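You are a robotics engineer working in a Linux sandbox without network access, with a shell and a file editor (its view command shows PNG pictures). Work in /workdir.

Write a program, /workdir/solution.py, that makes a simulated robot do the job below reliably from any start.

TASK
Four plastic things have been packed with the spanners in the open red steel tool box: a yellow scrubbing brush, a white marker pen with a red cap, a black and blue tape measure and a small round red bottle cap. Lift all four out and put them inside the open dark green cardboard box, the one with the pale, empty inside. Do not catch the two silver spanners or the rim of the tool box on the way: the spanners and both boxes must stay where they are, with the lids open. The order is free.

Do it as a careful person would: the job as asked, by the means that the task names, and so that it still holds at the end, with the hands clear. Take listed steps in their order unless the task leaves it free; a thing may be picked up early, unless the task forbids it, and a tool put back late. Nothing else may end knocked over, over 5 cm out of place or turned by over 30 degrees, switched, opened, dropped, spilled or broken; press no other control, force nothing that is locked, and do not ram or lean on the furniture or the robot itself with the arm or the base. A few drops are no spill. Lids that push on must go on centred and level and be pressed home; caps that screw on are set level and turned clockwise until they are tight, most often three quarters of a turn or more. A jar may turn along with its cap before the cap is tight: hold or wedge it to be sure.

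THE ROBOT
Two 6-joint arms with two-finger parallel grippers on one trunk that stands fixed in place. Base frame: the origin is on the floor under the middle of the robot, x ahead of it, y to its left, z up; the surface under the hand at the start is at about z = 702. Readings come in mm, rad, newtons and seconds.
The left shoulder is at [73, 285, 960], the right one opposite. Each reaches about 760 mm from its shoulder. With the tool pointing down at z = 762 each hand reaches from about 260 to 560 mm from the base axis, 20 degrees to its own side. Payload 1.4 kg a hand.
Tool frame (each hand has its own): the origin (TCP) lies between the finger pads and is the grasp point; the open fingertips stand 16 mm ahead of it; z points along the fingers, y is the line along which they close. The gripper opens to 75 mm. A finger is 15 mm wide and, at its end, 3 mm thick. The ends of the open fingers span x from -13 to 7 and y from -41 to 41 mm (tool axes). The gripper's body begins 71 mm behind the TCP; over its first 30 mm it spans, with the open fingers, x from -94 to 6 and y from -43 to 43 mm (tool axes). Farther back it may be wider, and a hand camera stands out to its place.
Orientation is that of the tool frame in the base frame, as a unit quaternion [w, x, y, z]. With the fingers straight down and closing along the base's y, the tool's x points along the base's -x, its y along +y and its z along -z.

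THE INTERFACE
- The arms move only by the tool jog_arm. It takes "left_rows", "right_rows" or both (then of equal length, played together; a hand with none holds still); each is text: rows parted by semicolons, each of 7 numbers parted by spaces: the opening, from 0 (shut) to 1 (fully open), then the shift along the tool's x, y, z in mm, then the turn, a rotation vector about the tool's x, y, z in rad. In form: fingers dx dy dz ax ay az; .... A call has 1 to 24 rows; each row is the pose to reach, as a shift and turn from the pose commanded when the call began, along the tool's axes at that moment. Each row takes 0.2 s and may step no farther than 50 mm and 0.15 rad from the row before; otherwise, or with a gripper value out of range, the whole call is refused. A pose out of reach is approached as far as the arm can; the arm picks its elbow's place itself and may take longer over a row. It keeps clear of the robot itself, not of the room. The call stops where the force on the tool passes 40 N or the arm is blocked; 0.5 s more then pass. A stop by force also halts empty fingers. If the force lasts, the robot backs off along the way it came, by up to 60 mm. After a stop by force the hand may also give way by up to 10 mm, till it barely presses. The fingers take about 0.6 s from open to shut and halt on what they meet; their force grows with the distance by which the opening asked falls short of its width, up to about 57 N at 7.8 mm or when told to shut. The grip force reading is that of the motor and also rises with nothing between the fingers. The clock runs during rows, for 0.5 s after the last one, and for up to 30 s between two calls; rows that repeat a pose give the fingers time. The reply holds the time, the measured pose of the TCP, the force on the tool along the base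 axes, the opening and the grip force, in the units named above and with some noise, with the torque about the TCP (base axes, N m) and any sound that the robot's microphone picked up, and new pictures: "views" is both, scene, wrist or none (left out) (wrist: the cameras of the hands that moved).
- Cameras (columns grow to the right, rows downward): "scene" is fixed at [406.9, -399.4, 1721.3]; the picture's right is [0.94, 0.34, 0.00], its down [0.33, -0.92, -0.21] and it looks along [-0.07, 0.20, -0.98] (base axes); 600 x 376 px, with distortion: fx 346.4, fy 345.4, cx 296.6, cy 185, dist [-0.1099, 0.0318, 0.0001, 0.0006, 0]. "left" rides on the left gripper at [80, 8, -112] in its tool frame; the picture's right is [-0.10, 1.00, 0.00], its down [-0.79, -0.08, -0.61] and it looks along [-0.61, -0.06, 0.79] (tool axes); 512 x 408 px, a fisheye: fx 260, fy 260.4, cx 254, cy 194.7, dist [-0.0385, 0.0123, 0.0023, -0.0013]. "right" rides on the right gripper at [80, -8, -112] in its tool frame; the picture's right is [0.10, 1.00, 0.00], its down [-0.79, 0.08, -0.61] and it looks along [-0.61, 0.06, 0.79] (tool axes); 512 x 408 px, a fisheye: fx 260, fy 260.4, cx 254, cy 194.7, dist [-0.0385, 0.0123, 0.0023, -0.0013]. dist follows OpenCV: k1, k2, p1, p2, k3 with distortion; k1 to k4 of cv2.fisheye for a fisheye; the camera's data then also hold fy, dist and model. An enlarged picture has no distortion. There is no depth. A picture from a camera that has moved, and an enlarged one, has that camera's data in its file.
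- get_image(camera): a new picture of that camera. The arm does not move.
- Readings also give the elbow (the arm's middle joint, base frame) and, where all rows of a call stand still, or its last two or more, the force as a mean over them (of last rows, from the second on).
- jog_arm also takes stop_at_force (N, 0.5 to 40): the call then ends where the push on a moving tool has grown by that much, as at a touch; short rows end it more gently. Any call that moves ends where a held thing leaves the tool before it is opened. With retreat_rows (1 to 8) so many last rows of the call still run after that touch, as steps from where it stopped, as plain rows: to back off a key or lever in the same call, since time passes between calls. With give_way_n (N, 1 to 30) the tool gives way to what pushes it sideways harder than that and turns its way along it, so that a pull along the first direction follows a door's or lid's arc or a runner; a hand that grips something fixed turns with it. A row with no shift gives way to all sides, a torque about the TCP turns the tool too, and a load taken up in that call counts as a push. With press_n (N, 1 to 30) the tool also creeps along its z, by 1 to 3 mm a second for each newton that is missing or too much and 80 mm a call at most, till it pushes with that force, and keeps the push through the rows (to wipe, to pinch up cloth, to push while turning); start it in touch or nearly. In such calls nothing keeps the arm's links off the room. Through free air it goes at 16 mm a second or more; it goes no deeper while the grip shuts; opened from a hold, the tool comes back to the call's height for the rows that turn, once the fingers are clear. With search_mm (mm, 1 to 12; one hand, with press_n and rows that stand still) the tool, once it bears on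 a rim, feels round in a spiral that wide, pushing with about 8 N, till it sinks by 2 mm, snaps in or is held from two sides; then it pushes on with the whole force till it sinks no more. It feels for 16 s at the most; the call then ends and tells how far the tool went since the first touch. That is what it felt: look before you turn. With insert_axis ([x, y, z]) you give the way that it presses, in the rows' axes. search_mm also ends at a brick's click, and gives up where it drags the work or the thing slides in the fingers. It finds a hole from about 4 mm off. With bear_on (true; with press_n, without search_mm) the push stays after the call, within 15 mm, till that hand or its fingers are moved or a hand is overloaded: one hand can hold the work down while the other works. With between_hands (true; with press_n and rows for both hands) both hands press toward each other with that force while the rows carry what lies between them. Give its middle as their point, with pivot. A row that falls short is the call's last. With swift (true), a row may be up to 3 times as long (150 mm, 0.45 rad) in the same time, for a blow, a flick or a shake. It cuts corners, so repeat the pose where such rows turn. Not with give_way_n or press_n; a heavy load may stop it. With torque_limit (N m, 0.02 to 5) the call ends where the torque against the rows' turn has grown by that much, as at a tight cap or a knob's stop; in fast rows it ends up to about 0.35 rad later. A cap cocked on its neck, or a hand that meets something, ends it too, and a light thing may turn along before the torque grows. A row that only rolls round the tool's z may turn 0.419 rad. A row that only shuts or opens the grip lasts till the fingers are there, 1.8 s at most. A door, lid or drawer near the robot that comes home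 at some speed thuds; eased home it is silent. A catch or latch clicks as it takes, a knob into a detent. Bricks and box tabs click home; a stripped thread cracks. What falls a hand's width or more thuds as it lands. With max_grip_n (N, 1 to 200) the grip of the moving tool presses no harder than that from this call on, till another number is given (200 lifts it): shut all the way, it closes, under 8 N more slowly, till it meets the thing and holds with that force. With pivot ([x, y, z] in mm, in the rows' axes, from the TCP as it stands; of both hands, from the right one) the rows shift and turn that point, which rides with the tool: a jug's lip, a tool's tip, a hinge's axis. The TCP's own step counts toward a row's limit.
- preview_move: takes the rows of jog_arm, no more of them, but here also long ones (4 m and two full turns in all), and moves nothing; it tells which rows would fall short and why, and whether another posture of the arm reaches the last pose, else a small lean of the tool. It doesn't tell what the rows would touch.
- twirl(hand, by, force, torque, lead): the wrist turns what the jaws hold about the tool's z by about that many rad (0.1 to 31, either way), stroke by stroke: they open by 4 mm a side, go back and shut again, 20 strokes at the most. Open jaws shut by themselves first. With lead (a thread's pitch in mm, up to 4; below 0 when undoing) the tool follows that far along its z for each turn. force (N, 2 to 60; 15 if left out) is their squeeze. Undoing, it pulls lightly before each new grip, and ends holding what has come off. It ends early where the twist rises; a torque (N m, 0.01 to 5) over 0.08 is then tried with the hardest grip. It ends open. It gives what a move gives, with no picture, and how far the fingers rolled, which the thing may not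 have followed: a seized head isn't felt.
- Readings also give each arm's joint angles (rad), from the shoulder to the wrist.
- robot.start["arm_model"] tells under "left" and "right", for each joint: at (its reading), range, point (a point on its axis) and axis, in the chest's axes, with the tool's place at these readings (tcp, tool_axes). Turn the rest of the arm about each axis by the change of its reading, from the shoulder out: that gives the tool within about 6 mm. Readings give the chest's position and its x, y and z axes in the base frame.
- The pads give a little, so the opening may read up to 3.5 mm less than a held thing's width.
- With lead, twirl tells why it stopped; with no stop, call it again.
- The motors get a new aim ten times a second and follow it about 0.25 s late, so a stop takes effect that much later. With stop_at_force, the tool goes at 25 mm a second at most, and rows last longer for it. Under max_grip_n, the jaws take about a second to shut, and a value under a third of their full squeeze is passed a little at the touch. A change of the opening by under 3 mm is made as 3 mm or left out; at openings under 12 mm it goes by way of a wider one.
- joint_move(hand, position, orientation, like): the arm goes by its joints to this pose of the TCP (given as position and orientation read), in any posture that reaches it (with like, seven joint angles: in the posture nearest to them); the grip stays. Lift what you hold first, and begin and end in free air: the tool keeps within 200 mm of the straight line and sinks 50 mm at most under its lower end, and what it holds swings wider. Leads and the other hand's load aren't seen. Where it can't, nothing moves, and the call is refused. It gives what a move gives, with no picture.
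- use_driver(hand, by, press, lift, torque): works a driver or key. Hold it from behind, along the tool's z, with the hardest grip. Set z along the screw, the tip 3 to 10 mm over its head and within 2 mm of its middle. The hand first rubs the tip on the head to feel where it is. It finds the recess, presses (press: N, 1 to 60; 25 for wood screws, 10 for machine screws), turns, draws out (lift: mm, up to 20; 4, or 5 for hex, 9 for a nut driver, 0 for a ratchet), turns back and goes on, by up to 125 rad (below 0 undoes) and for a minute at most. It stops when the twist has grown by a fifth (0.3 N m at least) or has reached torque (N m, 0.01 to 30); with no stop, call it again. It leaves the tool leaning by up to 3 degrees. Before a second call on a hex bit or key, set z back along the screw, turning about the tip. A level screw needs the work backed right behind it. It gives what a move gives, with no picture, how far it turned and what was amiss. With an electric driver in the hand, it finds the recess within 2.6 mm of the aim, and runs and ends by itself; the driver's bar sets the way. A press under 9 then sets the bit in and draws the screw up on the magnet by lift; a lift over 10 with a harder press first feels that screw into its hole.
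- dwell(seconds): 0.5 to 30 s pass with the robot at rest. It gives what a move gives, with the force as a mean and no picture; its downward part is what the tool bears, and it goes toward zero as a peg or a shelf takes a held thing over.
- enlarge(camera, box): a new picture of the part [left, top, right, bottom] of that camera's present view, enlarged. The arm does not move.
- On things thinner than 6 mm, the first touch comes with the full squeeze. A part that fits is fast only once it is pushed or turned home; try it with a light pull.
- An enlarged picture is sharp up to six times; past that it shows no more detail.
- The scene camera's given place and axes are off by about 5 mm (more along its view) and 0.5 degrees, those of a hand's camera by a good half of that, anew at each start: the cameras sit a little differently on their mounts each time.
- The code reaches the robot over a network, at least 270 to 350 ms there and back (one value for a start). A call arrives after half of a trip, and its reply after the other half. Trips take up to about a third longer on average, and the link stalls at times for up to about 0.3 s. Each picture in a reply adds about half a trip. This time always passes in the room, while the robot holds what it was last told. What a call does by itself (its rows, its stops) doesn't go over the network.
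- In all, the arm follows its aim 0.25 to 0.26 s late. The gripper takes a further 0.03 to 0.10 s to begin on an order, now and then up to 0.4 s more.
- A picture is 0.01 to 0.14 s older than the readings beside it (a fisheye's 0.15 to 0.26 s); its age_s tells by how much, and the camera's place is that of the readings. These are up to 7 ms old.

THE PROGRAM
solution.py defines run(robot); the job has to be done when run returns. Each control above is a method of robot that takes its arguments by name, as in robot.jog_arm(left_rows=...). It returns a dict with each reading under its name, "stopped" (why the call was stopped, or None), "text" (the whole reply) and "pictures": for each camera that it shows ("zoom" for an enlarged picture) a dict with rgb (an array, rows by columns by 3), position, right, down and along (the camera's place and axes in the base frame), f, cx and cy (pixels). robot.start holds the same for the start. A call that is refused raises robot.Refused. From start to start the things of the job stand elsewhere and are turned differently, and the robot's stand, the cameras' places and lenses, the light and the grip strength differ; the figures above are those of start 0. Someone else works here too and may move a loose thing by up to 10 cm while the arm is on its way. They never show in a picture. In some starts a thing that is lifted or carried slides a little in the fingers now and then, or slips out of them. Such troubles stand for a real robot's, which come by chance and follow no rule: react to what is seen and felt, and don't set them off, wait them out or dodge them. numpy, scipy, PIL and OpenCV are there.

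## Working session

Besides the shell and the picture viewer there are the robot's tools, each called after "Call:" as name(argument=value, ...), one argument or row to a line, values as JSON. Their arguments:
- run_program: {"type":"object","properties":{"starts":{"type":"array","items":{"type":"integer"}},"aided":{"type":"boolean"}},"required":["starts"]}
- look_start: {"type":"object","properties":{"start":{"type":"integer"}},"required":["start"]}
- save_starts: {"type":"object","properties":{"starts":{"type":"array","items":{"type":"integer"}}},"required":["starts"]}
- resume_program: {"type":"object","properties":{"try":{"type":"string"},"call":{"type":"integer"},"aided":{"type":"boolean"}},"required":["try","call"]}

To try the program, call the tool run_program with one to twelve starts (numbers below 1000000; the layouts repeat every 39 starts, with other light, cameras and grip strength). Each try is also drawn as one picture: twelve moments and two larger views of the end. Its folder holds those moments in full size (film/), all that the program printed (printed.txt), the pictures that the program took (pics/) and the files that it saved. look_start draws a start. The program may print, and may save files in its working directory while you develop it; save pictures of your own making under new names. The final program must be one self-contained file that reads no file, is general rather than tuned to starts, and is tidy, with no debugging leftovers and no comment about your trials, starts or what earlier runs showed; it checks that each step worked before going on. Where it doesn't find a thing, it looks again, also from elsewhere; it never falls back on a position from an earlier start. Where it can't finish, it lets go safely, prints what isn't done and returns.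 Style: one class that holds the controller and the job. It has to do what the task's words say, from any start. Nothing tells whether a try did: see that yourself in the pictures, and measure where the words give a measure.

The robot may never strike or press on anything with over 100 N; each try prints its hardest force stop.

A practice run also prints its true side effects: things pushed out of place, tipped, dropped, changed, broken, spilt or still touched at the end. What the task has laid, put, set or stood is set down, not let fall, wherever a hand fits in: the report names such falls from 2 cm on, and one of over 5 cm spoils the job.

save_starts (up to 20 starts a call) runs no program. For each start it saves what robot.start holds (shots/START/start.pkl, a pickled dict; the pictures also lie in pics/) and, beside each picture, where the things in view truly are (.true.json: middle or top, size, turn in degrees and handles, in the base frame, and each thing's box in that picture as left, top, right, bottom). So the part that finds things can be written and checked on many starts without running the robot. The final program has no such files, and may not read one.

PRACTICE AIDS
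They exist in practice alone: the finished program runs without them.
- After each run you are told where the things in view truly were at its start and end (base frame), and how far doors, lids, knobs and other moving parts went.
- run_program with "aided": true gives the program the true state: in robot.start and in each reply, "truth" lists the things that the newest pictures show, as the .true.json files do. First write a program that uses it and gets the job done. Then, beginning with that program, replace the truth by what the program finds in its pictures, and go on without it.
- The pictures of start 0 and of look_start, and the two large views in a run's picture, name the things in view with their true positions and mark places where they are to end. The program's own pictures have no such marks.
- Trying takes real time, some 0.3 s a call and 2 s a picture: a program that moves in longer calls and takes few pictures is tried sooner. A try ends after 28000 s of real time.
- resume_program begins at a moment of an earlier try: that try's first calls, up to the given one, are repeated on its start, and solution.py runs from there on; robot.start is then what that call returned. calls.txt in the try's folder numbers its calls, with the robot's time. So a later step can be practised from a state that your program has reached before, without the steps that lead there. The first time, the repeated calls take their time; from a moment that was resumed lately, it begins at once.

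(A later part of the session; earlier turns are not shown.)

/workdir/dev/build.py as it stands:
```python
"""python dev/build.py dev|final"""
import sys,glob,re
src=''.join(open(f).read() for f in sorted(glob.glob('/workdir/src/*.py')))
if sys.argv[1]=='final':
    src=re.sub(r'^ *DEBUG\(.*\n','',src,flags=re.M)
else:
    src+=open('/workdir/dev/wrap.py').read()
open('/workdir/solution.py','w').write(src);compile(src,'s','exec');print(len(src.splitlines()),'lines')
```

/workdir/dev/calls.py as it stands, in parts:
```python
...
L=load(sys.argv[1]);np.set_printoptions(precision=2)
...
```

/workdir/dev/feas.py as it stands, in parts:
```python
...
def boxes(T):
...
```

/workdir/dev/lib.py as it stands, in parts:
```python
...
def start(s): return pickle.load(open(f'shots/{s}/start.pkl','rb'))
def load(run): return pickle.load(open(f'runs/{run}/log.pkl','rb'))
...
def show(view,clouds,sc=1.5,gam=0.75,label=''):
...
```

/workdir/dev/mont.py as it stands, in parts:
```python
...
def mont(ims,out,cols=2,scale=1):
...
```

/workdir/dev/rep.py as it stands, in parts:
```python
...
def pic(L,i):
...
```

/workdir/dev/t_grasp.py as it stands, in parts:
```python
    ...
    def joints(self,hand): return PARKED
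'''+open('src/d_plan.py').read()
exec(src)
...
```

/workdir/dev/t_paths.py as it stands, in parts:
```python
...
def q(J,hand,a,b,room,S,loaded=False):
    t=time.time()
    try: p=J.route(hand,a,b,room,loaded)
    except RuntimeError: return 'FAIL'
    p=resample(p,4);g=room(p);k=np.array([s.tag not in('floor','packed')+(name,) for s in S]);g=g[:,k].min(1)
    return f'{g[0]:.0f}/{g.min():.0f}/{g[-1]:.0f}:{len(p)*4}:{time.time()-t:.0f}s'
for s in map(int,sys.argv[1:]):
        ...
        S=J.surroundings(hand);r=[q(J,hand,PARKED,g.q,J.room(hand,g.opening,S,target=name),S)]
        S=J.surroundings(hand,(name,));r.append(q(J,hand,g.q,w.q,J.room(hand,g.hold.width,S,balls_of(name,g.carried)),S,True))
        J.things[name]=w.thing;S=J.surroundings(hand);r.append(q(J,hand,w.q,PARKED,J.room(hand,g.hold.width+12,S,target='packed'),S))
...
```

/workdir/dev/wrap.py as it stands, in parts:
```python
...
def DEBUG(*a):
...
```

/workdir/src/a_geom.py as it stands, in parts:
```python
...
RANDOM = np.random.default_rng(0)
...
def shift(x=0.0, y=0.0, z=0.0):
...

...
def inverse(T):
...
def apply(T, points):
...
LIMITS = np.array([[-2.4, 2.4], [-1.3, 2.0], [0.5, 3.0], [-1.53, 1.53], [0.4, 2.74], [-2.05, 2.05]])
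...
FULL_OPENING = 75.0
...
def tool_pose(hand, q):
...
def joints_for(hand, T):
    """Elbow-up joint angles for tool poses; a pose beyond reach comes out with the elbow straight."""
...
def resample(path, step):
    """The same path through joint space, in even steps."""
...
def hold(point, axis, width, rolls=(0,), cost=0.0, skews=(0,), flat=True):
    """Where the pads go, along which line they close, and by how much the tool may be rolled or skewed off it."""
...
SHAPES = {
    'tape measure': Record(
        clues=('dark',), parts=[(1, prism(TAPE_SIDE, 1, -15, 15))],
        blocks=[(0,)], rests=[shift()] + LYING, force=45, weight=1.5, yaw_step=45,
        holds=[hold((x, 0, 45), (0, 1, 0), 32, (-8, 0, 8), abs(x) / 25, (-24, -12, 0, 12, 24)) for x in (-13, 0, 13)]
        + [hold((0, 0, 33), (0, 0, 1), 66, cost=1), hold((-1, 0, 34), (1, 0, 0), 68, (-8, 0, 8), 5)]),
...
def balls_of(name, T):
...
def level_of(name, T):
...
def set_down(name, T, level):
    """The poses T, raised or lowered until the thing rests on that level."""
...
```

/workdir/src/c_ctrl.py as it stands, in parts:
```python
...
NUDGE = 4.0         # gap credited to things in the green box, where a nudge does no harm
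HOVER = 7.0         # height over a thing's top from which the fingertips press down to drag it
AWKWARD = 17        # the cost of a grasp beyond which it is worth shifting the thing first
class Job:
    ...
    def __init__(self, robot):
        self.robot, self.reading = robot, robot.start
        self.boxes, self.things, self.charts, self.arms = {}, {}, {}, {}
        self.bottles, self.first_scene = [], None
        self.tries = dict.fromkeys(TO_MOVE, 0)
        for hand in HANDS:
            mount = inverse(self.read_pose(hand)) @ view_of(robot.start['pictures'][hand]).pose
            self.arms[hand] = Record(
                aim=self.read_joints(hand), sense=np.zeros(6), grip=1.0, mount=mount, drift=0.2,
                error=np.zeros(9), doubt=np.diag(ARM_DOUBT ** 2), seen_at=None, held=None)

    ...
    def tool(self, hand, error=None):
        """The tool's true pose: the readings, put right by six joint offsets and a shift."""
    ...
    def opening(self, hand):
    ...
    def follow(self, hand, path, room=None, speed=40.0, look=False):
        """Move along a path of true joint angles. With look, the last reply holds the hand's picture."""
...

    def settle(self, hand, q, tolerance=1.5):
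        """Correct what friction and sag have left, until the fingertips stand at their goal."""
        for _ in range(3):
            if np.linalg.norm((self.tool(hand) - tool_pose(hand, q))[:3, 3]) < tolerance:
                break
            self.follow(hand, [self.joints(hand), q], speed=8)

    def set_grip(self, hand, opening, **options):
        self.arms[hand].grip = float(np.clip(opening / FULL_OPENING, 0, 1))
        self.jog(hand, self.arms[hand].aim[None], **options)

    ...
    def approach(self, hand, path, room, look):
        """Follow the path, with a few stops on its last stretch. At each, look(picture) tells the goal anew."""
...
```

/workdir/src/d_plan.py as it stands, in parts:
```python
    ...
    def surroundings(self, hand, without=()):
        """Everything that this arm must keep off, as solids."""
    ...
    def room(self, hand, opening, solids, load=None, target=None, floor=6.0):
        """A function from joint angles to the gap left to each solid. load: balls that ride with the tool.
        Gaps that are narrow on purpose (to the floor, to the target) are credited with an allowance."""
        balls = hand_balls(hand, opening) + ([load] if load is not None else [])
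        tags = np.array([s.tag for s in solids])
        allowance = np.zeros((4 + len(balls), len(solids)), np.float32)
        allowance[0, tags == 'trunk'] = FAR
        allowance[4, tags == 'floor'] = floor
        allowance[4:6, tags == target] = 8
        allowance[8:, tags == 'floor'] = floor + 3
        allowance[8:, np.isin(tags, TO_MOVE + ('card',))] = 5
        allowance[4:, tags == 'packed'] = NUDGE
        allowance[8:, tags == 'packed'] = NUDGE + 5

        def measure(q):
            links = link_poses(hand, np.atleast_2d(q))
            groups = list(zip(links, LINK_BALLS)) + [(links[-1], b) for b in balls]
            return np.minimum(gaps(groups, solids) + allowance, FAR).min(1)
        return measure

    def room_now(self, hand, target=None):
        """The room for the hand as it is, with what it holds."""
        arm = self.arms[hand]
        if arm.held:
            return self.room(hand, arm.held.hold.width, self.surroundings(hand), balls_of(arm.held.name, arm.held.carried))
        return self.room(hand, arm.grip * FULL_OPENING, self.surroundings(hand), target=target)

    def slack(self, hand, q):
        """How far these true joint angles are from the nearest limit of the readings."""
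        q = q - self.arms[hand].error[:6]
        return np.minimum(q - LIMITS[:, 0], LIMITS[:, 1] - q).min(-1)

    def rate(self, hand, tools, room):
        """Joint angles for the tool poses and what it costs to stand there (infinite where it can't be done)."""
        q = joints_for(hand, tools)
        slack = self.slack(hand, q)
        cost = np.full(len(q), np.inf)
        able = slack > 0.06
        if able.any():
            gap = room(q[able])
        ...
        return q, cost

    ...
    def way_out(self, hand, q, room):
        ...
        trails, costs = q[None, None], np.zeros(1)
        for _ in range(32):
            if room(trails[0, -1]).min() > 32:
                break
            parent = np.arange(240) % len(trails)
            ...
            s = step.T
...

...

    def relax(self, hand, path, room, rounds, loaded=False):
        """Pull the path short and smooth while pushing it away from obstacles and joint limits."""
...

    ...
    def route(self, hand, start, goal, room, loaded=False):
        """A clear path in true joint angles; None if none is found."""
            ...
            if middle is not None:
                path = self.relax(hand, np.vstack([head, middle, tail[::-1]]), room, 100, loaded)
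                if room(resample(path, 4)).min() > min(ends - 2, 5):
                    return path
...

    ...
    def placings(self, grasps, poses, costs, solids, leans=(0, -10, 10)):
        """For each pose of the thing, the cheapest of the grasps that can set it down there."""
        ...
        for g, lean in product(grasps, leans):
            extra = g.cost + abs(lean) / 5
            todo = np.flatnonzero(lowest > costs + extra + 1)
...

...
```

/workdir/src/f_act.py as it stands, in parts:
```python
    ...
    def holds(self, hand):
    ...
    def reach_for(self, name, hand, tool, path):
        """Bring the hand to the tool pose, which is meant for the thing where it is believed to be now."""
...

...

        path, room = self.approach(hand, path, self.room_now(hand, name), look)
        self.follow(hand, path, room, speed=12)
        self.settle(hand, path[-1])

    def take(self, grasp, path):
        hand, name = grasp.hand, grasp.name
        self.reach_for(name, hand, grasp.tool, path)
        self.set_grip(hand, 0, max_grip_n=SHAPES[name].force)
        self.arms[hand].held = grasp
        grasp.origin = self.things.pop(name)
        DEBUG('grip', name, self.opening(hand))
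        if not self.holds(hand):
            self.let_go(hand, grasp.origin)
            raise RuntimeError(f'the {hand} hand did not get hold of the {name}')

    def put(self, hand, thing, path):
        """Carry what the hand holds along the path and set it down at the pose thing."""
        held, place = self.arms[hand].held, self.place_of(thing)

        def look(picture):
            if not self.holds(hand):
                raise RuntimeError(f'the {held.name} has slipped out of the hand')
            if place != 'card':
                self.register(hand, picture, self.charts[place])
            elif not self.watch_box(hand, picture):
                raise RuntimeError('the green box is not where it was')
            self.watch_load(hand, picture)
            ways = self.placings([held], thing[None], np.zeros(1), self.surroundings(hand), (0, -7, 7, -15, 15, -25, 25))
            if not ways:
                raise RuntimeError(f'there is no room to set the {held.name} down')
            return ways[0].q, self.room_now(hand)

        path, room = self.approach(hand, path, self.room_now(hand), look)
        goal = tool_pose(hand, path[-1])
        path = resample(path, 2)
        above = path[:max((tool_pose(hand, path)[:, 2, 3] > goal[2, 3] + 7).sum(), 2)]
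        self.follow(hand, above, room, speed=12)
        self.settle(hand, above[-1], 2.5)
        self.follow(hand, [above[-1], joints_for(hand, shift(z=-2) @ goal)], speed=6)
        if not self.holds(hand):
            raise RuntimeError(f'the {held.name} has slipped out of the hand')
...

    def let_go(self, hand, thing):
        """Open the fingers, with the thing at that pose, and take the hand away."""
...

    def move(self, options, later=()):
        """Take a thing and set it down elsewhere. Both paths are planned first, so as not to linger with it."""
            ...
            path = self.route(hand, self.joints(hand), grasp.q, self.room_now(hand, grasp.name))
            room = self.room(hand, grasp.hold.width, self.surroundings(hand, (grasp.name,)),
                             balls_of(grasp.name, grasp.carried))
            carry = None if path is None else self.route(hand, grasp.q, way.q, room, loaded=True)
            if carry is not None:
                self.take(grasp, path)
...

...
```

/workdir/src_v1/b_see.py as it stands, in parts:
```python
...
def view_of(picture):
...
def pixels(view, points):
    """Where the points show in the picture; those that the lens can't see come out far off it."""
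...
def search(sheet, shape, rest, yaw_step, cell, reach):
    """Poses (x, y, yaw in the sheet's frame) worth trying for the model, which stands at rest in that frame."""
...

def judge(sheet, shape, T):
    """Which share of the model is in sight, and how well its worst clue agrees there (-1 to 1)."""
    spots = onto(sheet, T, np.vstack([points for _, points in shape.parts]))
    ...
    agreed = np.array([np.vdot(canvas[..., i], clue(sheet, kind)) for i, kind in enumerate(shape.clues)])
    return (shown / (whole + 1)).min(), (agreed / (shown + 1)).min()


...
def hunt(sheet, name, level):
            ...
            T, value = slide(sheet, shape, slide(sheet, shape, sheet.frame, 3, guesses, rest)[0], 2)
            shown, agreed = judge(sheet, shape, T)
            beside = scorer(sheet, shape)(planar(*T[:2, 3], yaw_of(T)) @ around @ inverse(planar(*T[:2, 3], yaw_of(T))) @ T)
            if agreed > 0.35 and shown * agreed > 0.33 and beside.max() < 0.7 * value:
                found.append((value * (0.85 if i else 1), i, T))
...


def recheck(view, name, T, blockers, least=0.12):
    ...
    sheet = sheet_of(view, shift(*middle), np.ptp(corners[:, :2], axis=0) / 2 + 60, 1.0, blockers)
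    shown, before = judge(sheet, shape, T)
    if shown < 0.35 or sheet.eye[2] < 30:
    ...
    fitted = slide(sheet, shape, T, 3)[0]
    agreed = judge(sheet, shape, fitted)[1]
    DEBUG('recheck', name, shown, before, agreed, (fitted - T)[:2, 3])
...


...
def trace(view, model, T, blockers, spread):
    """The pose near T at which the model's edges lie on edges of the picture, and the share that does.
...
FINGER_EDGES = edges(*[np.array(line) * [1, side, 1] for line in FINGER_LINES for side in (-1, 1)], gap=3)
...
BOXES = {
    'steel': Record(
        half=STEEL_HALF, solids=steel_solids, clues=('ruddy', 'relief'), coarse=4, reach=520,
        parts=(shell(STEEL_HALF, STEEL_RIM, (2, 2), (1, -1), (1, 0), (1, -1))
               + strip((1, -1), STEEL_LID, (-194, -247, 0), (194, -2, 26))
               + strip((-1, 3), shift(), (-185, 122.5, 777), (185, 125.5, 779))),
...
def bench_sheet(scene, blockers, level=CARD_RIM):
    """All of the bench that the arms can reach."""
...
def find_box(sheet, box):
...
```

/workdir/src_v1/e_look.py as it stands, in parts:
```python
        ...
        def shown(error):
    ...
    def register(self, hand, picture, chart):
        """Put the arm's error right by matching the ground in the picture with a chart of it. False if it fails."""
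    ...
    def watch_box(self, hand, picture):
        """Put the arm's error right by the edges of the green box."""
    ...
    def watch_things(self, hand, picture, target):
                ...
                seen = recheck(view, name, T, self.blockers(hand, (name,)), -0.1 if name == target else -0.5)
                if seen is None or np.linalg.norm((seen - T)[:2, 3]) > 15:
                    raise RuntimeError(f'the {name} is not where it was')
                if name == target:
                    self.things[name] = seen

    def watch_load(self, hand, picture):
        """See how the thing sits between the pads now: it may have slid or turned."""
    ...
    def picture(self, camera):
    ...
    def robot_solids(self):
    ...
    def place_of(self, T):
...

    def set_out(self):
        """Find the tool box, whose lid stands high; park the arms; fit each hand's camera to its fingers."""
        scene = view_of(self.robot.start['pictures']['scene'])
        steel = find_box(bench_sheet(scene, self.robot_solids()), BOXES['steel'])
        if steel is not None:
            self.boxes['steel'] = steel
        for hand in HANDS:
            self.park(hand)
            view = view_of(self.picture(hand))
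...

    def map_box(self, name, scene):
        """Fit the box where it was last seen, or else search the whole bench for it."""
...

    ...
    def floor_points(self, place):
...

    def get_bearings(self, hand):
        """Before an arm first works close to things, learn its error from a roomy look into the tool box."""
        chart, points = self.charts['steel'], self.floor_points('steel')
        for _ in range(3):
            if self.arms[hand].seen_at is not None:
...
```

View /workdir/v/a.png

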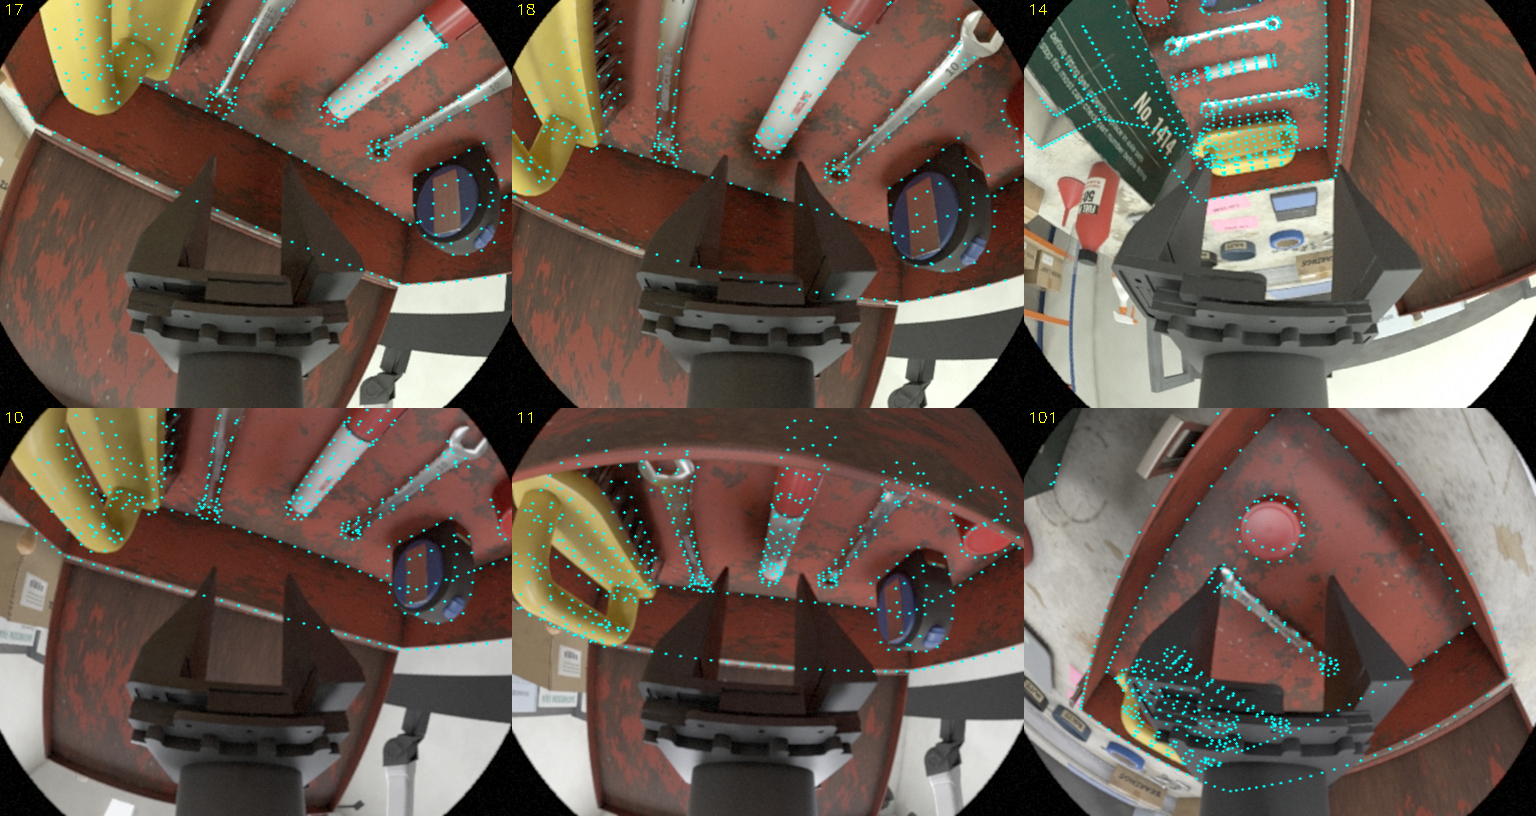

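```bash
cd /workdir && python dev/calls.py 007_start0 43 50;python dev/calls.py 008_start41 28 34;python dev/calls.py 008_start41 101 104; python dev/calls.py 008_start41 135 138; cat > dev/held.py <<'E'
from rep import *
ims=[]
for a in sys.argv[1:]:
    if '_' in a: L=load(a);continue
    i=int(a);J,c,v=pic(L,i);h=L[i][3]['arms'][c].held;T=J.tool(c)@h.carried
    im=show(v,[],2,0.55,'')
    for _,p in SHAPES[h.name].parts: cv2.polylines(im,[cv2.convexHull(np.int32(pixels(v,apply(T,p))*2+0.5))],True,(255,255,0),1)
    for p in pixels(v,apply(J.tool(c),[(x,s*J.opening(c)/2,16) for s in(-1,1) for x in(6,-6)])): cv2.circle(im,np.int32(p*2+0.5),2,(0,255,0),-1)
    im=im[60:520,300:720].copy();cv2.putText(im,a,(3,14),0,0.5,(0,255,255),1);ims.append(im)
mont(ims,'v/a.png',4)
E
python dev/held.py 007_start0 46 47 008_start41 36 44 89 105 17 140
```

```text
43 r 5 true [331. -52. 789.] aim-read [-2.7  1.6 -4.2] q [ 0.82  0.61  1.81  0.64  1.52 -0.69] F [-0. -1.  0.] 55.8  
44 r 5 true [330. -48. 755.] aim-read [-0.3  0.2 -2.3] q [ 0.85  0.72  1.8   0.57  1.57 -0.67] F [-2. -2.  2.] 55.8  
45 r 1 true [330. -47. 756.] aim-read [-0.8 -0.2 -2.5] q [ 0.85  0.72  1.8   0.57  1.57 -0.66] F [-2. -2.  1.] 31.7  
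46 r 17 true [ 379. -451.  833.] aim-read [ 2.  -2.8  4.1] q [-0.38  0.58  1.69  0.9   1.61 -0.65] F [-5.  3. -2.] 31.7  
47 r 5 true [ 377. -476.  792.] aim-read [-2.8 -3.1  0.9] q [-0.42  0.75  1.61  0.88  1.68 -0.67] F [-1.  1. -2.] 31.7  
48 r 5 true [ 367. -487.  774.] aim-read [-5.1 -2.6  0.8] q [-0.44  0.8   1.61  0.85  1.72 -0.68] F [-1.  1. -1.] 31.7  
49 r 5 true [ 361. -491.  763.] aim-read [-6.1 -3.   2.2] q [-0.44  0.83  1.62  0.83  1.75 -0.69] F [-0.  1. -0.] 31.7  
50 r 1 true [ 359. -492.  764.] aim-read [-3.4 -2.3  1.3] q [-0.45  0.83  1.62  0.83  1.76 -0.69] F [0. 0. 1.] 43.9  
28 r 20 true [414.  26. 833.] aim-read [-3.5 -2.4 -9.5] q [ 0.78  0.89  1.11  0.97  1.46 -0.7 ] F [-3. -3.  2.] 55.8  
29 r 5 true [392.  42. 789.] aim-read [-3.2 -0.7 -8.8] q [ 0.83  0.94  1.2   0.84  1.42 -0.64] F [ 1. -1.  1.] 55.8  
30 r 5 true [389.  34. 757.] aim-read [-0.6 -3.  -8.3] q [ 0.83  0.98  1.25  0.78  1.45 -0.65] F [-0. -0.  1.] 55.8  
31 r 3 true [389.  31. 755.] aim-read [ 0.6 -0.8 -4.9] q [ 0.83  0.99  1.24  0.79  1.46 -0.64] F [-4. -4.  1.] 55.8  
32 r 3 true [393.  35. 757.] aim-read [0.9 1.3 2.1] q [ 0.83  0.99  1.23  0.77  1.46 -0.64] F [ 2.  3. -2.] 55.8  
33 r 3 true [388.  31. 755.] aim-read [-0.1 -0.1  1.9] q [ 0.83  0.99  1.24  0.79  1.46 -0.65] F [ 0.  0. -1.] 55.8  
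34 r 1 true [390.  32. 755.] aim-read [-1.3 -0.3  2.3] q [ 0.83  0.99  1.24  0.79  1.46 -0.65] F [3. 4. 0.] 32.0  
101 r 4 true [405. -33. 755.] aim-read [-5.3 -4.4 -8. ] q [0.71 1.15 0.97 1.13 1.68 0.09] F [-1. -2.  2.] 63.8  
102 r 6 true [389. -53. 729.] aim-read [-2.9 -5.8 -7. ] q [0.71 1.19 1.03 1.11 1.7  0.06] F [0. 1. 2.] 63.8  
103 r 3 true [389. -55. 729.] aim-read [-3.2 -4.3 -6.2] q [0.71 1.19 1.03 1.11 1.7  0.05] F [-3. -2.  2.] 63.8  
104 r 1 true [389. -56. 728.] aim-read [-2.7 -3.4 -5.2] q [0.71 1.2  1.03 1.11 1.7  0.05] F [-2. -1.  0.] 40.0  
135 r 5 true [609.   1. 815.] aim-read [-2.3  1.4 -7.1] q [ 0.49  1.15  0.8   0.62  1.22 -1.13] F [-7. -5.  1.] 51.8  
136 r 5 true [617.  -8. 782.] aim-read [-0.4 -4.2 -7.7] q [ 0.48  1.22  0.8   0.56  1.27 -1.09] F [-0. -1.  0.] 51.8  
137 r 3 true [619.  -8. 783.] aim-read [ 0.2 -3.8 -5.5] q [ 0.48  1.22  0.8   0.55  1.28 -1.08] F [-4. -2.  0.] 51.8  
138 r 1 true [620.  -8. 784.] aim-read [-0.1 -3.8 -6.6] q [ 0.48  1.22  0.79  0.56  1.28 -1.08] F [-3. -1.  1.] 26.0  
```

View /workdir/v/a.png

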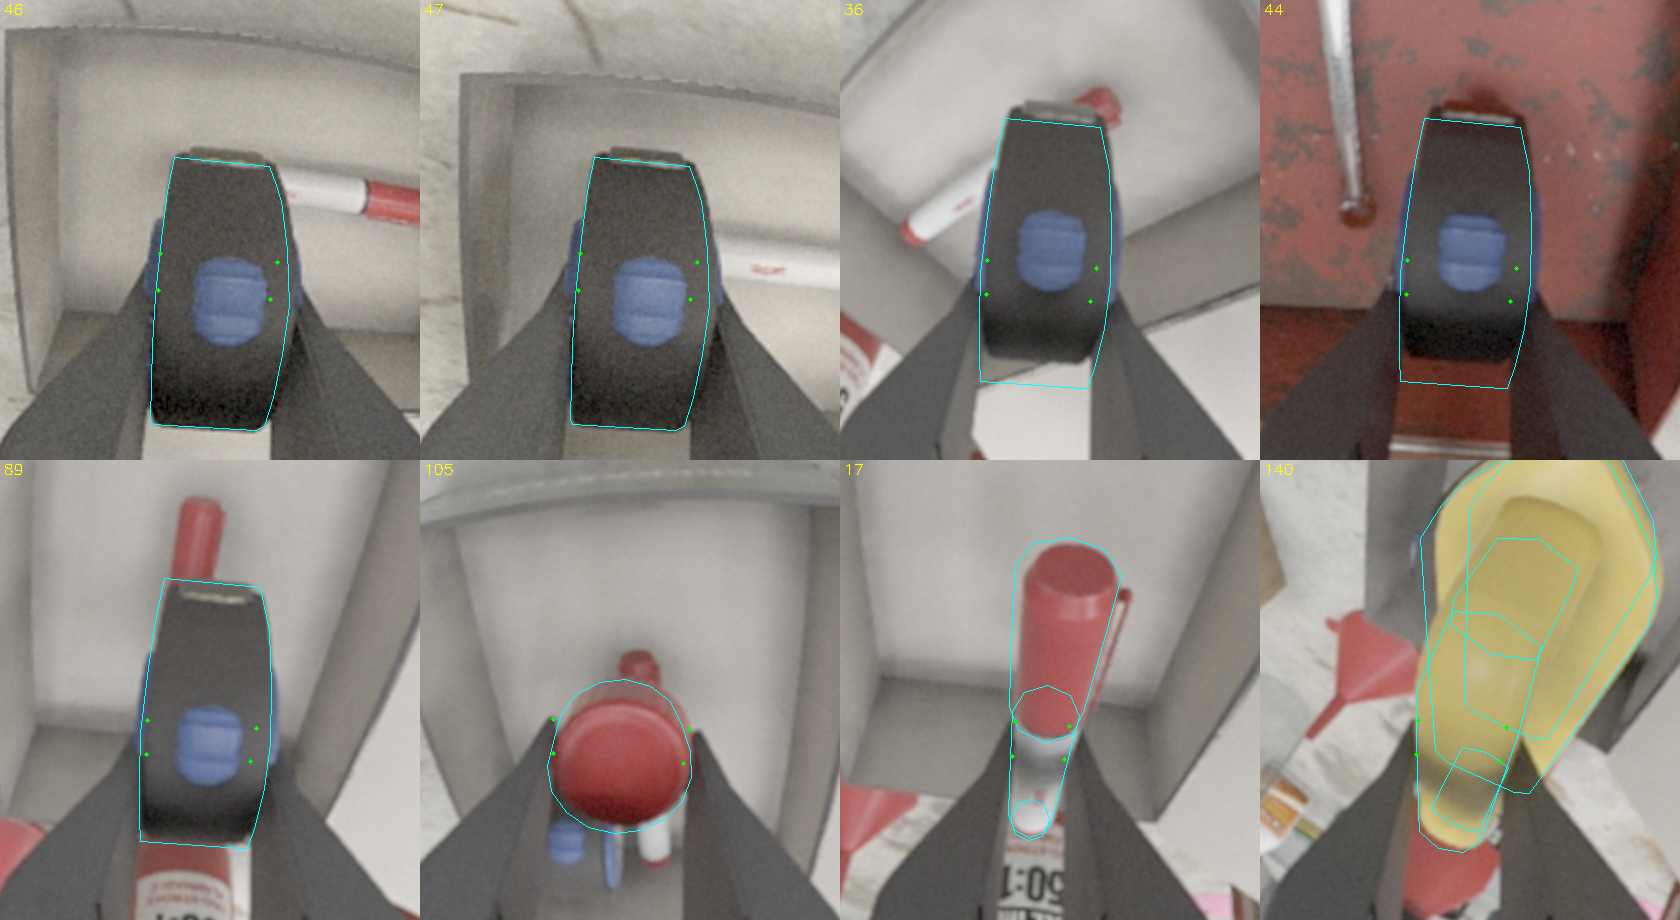

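```bash
cd /workdir && cat > dev/ed.py <<'E'
def sub(p,*pairs):
    p='/workdir/src/'+p;s=open(p).read()
    for a,b in zip(pairs[::2],pairs[1::2]):
        assert s.count(a)==1,(s.count(a),a)
        s=s.replace(a,b)
    open(p,'w').write(s)
def between(p,a,b,new):
    p='/workdir/src/'+p;s=open(p).read();i=s.index(a);j=s.index(b,i) if b else len(s)
    open(p,'w').write(s[:i]+new+s[j:])
E
cd dev && python - <<'E'
from ed import *
between('d_plan.py','    def slack(','    def rate(','''    def slack(self, hand, q):
        """How far these true joint angles are from a limit, or from bringing the wrist over the shoulder."""
        q = q - self.arms[hand].error[:6]
        upper, fore, wrist = np.moveaxis(np.cumsum(q[..., 1:4], -1), -1, 0)
        out = 20 + 264 * np.sin(upper) + 245 * np.sin(fore) - 60 * np.cos(fore) + 74 * np.sin(wrist)
        return np.minimum(np.minimum(q - LIMITS[:, 0], LIMITS[:, 1] - q).min(-1), (out - 110) / 200)

''')
sub('d_plan.py','    def relax(self','''    def shorten(self, hand, path, room):
        """Straighten stretches of the path, some joints at a time, wherever that leaves room enough."""
        def ease(q):
            return np.minimum(np.c_[room(q).min(1), 200 * self.slack(hand, q)], 30)

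        for _ in range(3):
            path = resample(path, 12)
            before = ease(path)
            for _ in range(40):
                i, j = np.sort(RANDOM.choice(len(path), 2, replace=False)) + [0, 1]
                joints = RANDOM.uniform(size=6) < RANDOM.uniform(0.3, 1.3)
                trial = np.where(joints, np.linspace(path[i], path[j - 1], j - i), path[i:j])
                if (ease(trial) > before[i:j] - 0.01).all():
                    path[i:j] = trial
        return path

    def relax(self''',
'''                path = self.relax(hand, np.vstack([head, middle, tail[::-1]]), room, 100, loaded)
''','''                path = self.shorten(hand, np.vstack([head, middle, tail[::-1]]), room)
                path = self.relax(hand, path, room, 100, loaded)
''',
'''        for _ in range(32):
            if room(trails[0, -1]).min() > 32:
''','''        for _ in range(32):
            if room(trails[0, -1]).min() > 32 or tool_pose(hand, trails[0, -1])[2, 3] > 1060:
''',
'''            return self.room(hand, arm.held.hold.width, self.surroundings(hand), balls_of(arm.held.name, arm.held.carried))
''','''            return self.room_with(arm.held)
''',
'''    def room_now(self''','''    def room_with(self, grasp):
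        """The room for a hand with a load, which may hang lower than it was taken."""
        lower = inverse(grasp.origin) @ shift(z=-SLIDE) @ grasp.origin
        load = np.vstack([balls_of(grasp.name, grasp.carried @ T) for T in (shift(), lower)])
        return self.room(grasp.hand, grasp.hold.width, self.surroundings(grasp.hand, (grasp.name,)), load)

    def room_now(self''',
"allowance[8:, tags == 'floor'] = floor + 3","allowance[8:, tags == 'floor'] = floor + 3 + SLIDE")
sub('c_ctrl.py',"HOVER = 7.0 ","SLIDE = 10.0        # how far a carried thing may slide down in the fingers unnoticed\nHOVER = 7.0 ",
"self.bottles, self.first_scene = [], None","self.bottles, self.first_scene, self.alarms = [], None, []",
"error=np.zeros(9), doubt","fitted=False, error=np.zeros(9), doubt")
between('c_ctrl.py','    def settle(','    def set_grip(','''    def settle(self, hand, q, tolerance):
        """Correct what friction and sag have left, until the fingertips stand at their goal or something is in the way."""
        before = np.inf
        for _ in range(3):
            miss = np.linalg.norm((self.tool(hand) - tool_pose(hand, q))[:3, 3])
            if miss < tolerance or miss > 0.8 * before:
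                break
            before = miss
            self.follow(hand, [self.joints(hand), q], speed=8)

''')
sub('b_see.py','''def judge(sheet, shape, T):
    """Which share of the model is in sight, and how well its worst clue agrees there (-1 to 1)."""''','''def judge(sheet, shape, T):
    """Which share of the model is in sight, and how well its worst clue and all its clues agree there (-1 to 1)."""''',
"    return (shown / (whole + 1)).min(), (agreed / (shown + 1)).min()","    return shown.sum() / (whole.sum() + 1), (agreed / (shown + 1)).min(), agreed.sum() / (shown.sum() + 1)",
"            shown, agreed = judge(sheet, shape, T)\n","            shown, worst, agreed = judge(sheet, shape, T)\n",
"if agreed > 0.35 and shown * agreed > 0.33 and","if worst > 0.3 and shown * agreed > 0.33 and",
"    shown, before = judge(sheet, shape, T)","    shown, _, before = judge(sheet, shape, T)",
"agreed = judge(sheet, shape, fitted)[1]","agreed = judge(sheet, shape, fitted)[2]")
sub('e_look.py','''                if seen is None or np.linalg.norm((seen - T)[:2, 3]) > 15:
                    raise RuntimeError(f'the {name} is not where it was')
                if name == target:
                    self.things[name] = seen
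''','''                if seen is not None and np.linalg.norm((seen - T)[:2, 3]) < 15:
                    self.things[name] = seen if name == target else T
                elif not any(name == other and np.abs(T - pose).max() < 5 for other, pose in self.alarms):
                    self.alarms.append((name, T))       # if the survey finds it there after all, it is trusted
                    raise RuntimeError(f'the {name} is not where it was')
''')
between('e_look.py','    def set_out(self):','    def map_box(','''    def set_out(self):
        """Find the tool box, whose lid stands high, before the arms move."""
        scene = view_of(self.robot.start['pictures']['scene'])
        steel = find_box(bench_sheet(scene, self.robot_solids()), BOXES['steel'])
        if steel is not None:
            self.boxes['steel'] = steel

''')
sub('e_look.py','''    def get_bearings(self, hand):
        """Before an arm first works close to things, learn its error from a roomy look into the tool box."""
        chart, points = self.charts['steel'], self.floor_points('steel')
''','''    def fit_camera(self, hand):
        """Find how the camera sits on the hand, from the outline of the open fingers."""
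        arm, view = self.arms[hand], view_of(self.picture(hand))
        view.pose = arm.mount
        fingers, share = trace(view, FINGER_EDGES, shift(), [], (6, 6, 6, 0.3))
        DEBUG('fingers', fingers[:3, 3], share)
        arm.fitted = share > 0.6 and np.abs(fingers[:3, 3]).max() < 12
        if arm.fitted:
            arm.mount = inverse(fingers) @ arm.mount

    def get_bearings(self, hand):
        """Before an arm first works close to things, learn its error from a roomy look into the tool box."""
        chart, points = self.charts['steel'], self.floor_points('steel')
        if not self.arms[hand].fitted and self.opening(hand) > FULL_OPENING - 1:
            self.fit_camera(hand)
''')
between('f_act.py','        path, room = self.approach(hand, path, self.room_now(hand, name), look)','    def let_go(','''        path, room = self.approach(hand, path, self.room_now(hand, name), look)
        self.follow(hand, path, room, speed=12)
        self.settle(hand, path[-1], 2.2)
        miss = (inverse(tool_pose(hand, path[-1])) @ self.tool(hand))[:3, 3]
        if np.linalg.norm(miss) > 9:
            raise RuntimeError(f'the {hand} hand does not get to the {name}')
        return miss

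    def take(self, grasp, path):
        hand, name = grasp.hand, grasp.name
        miss = self.reach_for(name, hand, grasp.tool, path)
        self.set_grip(hand, 0, max_grip_n=SHAPES[name].force)
        grasp.origin, grasp.carried = self.things.pop(name), shift(-miss[0], 0, -miss[2]) @ grasp.carried
        self.arms[hand].held = grasp
        DEBUG('grip', name, self.opening(hand), miss, self.picture(hand) and '')
        if not self.holds(hand):
            self.let_go(hand, grasp.origin)
            raise RuntimeError(f'the {hand} hand did not get hold of the {name}')

    def check_hold(self, hand):
        if not self.holds(hand):
            raise RuntimeError(f'the {self.arms[hand].held.name} has slipped out of the hand')

    def put(self, hand, thing, path):
        """Carry what the hand holds along the path and set it down at the pose thing."""
        held, place, planned = self.arms[hand].held, self.place_of(thing), tool_pose(hand, path[-1])
        level = level_of(held.name, thing)

        def look(picture):
            self.check_hold(hand)
            if place != 'card':
                self.register(hand, picture, self.charts[place])
            elif not self.watch_box(hand, picture):
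                raise RuntimeError('the green box is not where it was')
            self.watch_load(hand, picture)
            ways = self.placings([held], thing[None], np.zeros(1), self.surroundings(hand), (0, -7, 7, -15, 15, -25, 25))
            tool = ways[0].tool if ways else set_down(held.name, planned @ held.carried, level) @ inverse(held.carried)
            return joints_for(hand, tool), self.room_now(hand)

        path, room = self.approach(hand, path, self.room_now(hand), look)
        path, goal = resample(path, 2), tool_pose(hand, path[-1])
        above = max((tool_pose(hand, path)[:, 2, 3] > goal[2, 3] + SLIDE + 4).sum(), 2)
        self.follow(hand, path[:above], room, speed=12)
        self.settle(hand, path[above - 1], 3.5)
        self.check_hold(hand)
        self.follow(hand, [*path[above - 1:], joints_for(hand, shift(z=-4) @ goal)], speed=7)
        short = (self.tool(hand) - goal)[:3, 3]
        DEBUG('put', held.name, short, self.reading[hand + '_wrist_force'], self.opening(hand))
        self.check_hold(hand)
        self.let_go(hand, shift(*short[:2]) @ thing)

''')
sub('f_act.py','''            room = self.room(hand, grasp.hold.width, self.surroundings(hand, (grasp.name,)),
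                             balls_of(grasp.name, grasp.carried))
            carry = None if path is None else self.route(hand, grasp.q, way.q, room, loaded=True)
''','''            carry = None if path is None else self.route(hand, grasp.q, way.q, self.room_with(grasp), loaded=True)
''')
E
cd .. && sed -i "s/J.room(hand,g.hold.width,S,balls_of(name,g.carried))/J.room_with(g)/; s/    try: p=J.route(hand,a,b,room,loaded)/    p=J.route(hand,a,b,room,loaded)/; s/    except RuntimeError: return 'FAIL'/    if p is None: return 'FAIL'/; s/:{len(p)\*4}:/:{len(p)*4}:z{tool_pose(hand,p)[:,2,3].max():.0f}:/" dev/t_paths.py && (timeout 550 python dev/t_paths.py 0 2 8 18 > v/o1.txt 2>&1 &) ; timeout 550 python dev/t_paths.py 26 29 34 37 > v/o2.txt 2>&1; sleep 15; cat v/o1.txt v/o2.txt
```

```text
0
   mark r 3+1 60/17/17:1132:z1070:2s 28/24/24:960:z919:8s 21/21/60:672:z1070:1s
   tape r 1+15 60/24/24:1112:z1070:1s 35/3/3:996:z993:2s 9/9/60:608:z1070:1s
   bott r 4+13 60/12/12:1092:z1070:2s 21/9/9:888:z859:2s 7/7/60:716:z1070:1s
   brus r 2+4 60/22/22:1112:z1073:2s 10/10/16:1072:z1054:15s 20/20/60:712:z1070:1s
2
   mark r 5+1 60/17/17:1292:z1074:2s 17/17/25:1112:z974:9s 25/25/60:896:z1070:1s
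   tape r 2+8 60/24/24:1236:z1070:3s 31/14/15:824:z1016:3s 9/9/60:684:z1070:1s
   bott r 7+15 60/9/9:1216:z1076:3s 19/9/9:988:z998:3s 8/8/60:852:z1070:1s
   brus r 3+9 60/43/44:1152:z1071:2s 10/6/6:960:z1025:7s 15/15/60:840:z1070:1s
8
   mark r 11+5 60/13/13:1224:z1075:1s 13/9/9:984:z876:4s 12/12/60:936:z1070:1s
   tape r 3+8 60/23/23:1368:z1070:2s 27/14/15:736:z901:2s 9/9/60:936:z1070:1s
   bott r 5+5 60/10/10:1232:z1071:2s 22/13/13:740:z873:2s 12/12/60:900:z1070:1s
   brus l 12+11 60/22/23:1344:z1105:3s 10/9/9:908:z1123:8s 18/18/60:1408:z1091:3s
18
   mark r 10+4 60/14/15:1348:z1074:5s 15/9/9:1068:z986:14s 19/19/60:916:z1070:1s
   tape r 9+4 60/11/24:1512:z1070:1s 24/16/16:1040:z1010:2s 16/16/60:912:z1070:0s
   brus r 5+4 60/18/18:1164:z1071:1s 10/10/16:800:z1036:2s 20/20/60:800:z1070:1s
26
   mark r 10+4 60/12/13:1156:z1075:2s 13/9/9:896:z906:8s 29/29/60:720:z1070:1s
   tape r 9+8 60/20/31:1280:z1070:2s 34/13/13:1008:z1018:4s 11/11/60:688:z1070:1s
   brus r 1+3 60/32/37:1084:z1070:2s 10/10/16:800:z943:11s 20/20/60:704:z1070:1s
29
   mark r 6+6 60/17/17:1264:z1070:2s 22/9/9:504:z875:3s 15/15/60:1112:z1072:1s
   tape r 1+5 60/24/24:1208:z1070:2s 35/25/25:548:z906:2s 31/31/60:1112:z1071:1s
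   bott r 8+17 60/10/10:1240:z1070:2s 18/10/10:628:z869:2s 5/5/60:1156:z1072:1s
34
   mark l 4+1 60/17/17:1120:z1118:2s 22/21/21:496:z871:2s 21/21/60:1220:z1076:1s
   tape l 1+11 60/24/24:1088:z1111:2s 35/14/14:540:z893:2s 9/9/60:1180:z1094:2s
   bott l 6+9 60/11/11:1044:z1093:2s 21/9/9:676:z889:3s 11/10/60:1296:z1105:2s
   brus l 4+8 60/37/37:1172:z1118:1s 10/9/9:684:z1007:9s 15/15/60:1260:z1076:2s
37
   mark r 5+6 60/15/17:1856:z1070:5s 17/10/10:1520:z1024:11s 22/22/60:756:z1070:1s
   tape r 1+9 60/24/24:1132:z1070:1s 35/9/9:940:z1014:3s 10/10/60:704:z1070:1s
   bott r 5+11 60/17/17:1184:z1070:2s 24/9/9:892:z984:5s 10/10/60:804:z1070:1s
   brus r 3+4 60/24/24:1168:z1070:2s 10/10/16:808:z1060:9s 20/20/60:848:z1070:1s
```

```bash
cd /workdir/dev && python - <<'E'
from ed import *
sub('d_plan.py','''                path = self.relax(hand, path, room, 100, loaded)
''','''                path = resample(self.relax(hand, path, room, 60, loaded), 5)
                for i in range(len(path) - 8, 0, -12):      # each tight stretch once more, by itself
                    a, b = max(i - 24, 0), i + 8
                    if room(path[a:b]).min() < 22:
                        path = np.vstack([path[:a], resample(self.relax(hand, path[a:b], room, 25, loaded), 5), path[b:]])
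''','''            extra = g.cost + abs(lean) / 5''','''            extra = g.cost + abs(lean) / 3''')
E
cd ..; (timeout 550 python dev/t_paths.py 0 2 18 > v/o1.txt 2>&1 &) ; timeout 550 python dev/t_paths.py 26 29 37 > v/o2.txt 2>&1; sleep 15; cat v/o1.txt v/o2.txt
```

```text
0
   mark r 3+1 60/17/17:1132:z1070:2s 28/24/24:968:z969:7s 21/21/60:656:z1070:1s
   tape r 2+13 60/24/24:1100:z1070:2s 34/6/6:916:z1020:3s 6/6/60:672:z1070:1s
   bott r 6+17 60/12/12:1096:z1070:2s 23/9/9:888:z875:5s 10/10/60:712:z1070:2s
   brus r 2+7 60/22/22:1112:z1072:2s 10/10/16:1004:z1033:10s 20/20/60:648:z1070:1s
2
   mark r 5+7 60/17/17:1320:z1075:3s 17/10/10:1084:z983:8s 28/28/60:788:z1070:1s
   tape r 2+8 60/24/24:1188:z1070:2s 31/9/9:940:z1020:3s 10/10/60:776:z1070:2s
   bott r 7+11 60/9/9:1256:z1075:2s 19/9/9:992:z995:6s 10/10/60:784:z1070:2s
   brus r 3+7 60/31/44:1200:z1071:2s 10/9/9:1188:z1029:10s 13/13/60:868:z1070:2s
18
   mark r 10+2 60/14/15:1272:z1078:5s 15/12/19:1108:z988:12s 19/19/60:928:z1070:1s
   tape r 15+14 60/7/7:1540:z1075:5s 9/9/10:1016:z1031:8s 5/5/60:904:z1070:3s
   brus r 5+11 60/18/18:1164:z1071:2s 10/9/9:840:z1017:5s 13/13/60:796:z1070:1s
26
   mark r 10+4 60/12/13:1156:z1075:3s 13/9/9:808:z901:10s 29/29/60:724:z1070:1s
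   tape r 9+6 60/20/31:1196:z1070:2s 34/13/13:804:z944:5s 18/18/60:716:z1070:2s
   brus r 1+3 60/31/37:1104:z1070:1s 10/10/16:832:z940:12s 20/20/60:712:z1070:1s
29
   mark r 6+3 60/17/17:1244:z1070:2s 21/14/14:456:z877:4s 14/14/60:1108:z1074:2s
   tape r 2+12 60/24/24:1144:z1070:2s 24/15/15:484:z901:3s 9/9/60:1120:z1070:2s
   bott r 8+10 60/10/10:1232:z1070:2s 18/9/9:636:z863:5s 11/10/60:1180:z1072:2s
   brus r 10+10 60/23/23:1244:z1070:1s 10/9/9:628:z935:7s 19/19/60:1032:z1070:2s
37
   mark r 5+5 60/14/17:1604:z1070:7s 17/14/25:1360:z1020:12s 22/22/60:756:z1070:2s
   tape r 2+14 60/24/24:1096:z1070:2s 34/6/6:836:z1013:3s 6/6/60:644:z1070:1s
   bott r 5+12 60/17/17:1128:z1070:2s 24/9/9:844:z996:3s 10/10/60:812:z1070:2s
   brus r 3+7 60/24/24:1152:z1070:2s 10/10/16:724:z1053:10s 20/20/60:848:z1070:2s
```

```bash
cd /workdir && python dev/build.py dev; cat > dev/sum.py <<'E'
import sys,re,glob
for d in sys.argv[1:]:
  for f in sorted(glob.glob(f'/workdir/runs/{d}*/debug.txt')):
    print('==',f.split('/')[-2])
    for l in open(f):
        l=l.rstrip()
        if re.search(r'\] (move|drag|grip|put|PRINT|end|register failed|fingers)',l) or not l.startswith('[') or (' map ' in l and ' 2 [' in l): print(re.sub(r' +',' ',l)[:130])
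E
```

```text
1775 lines
```

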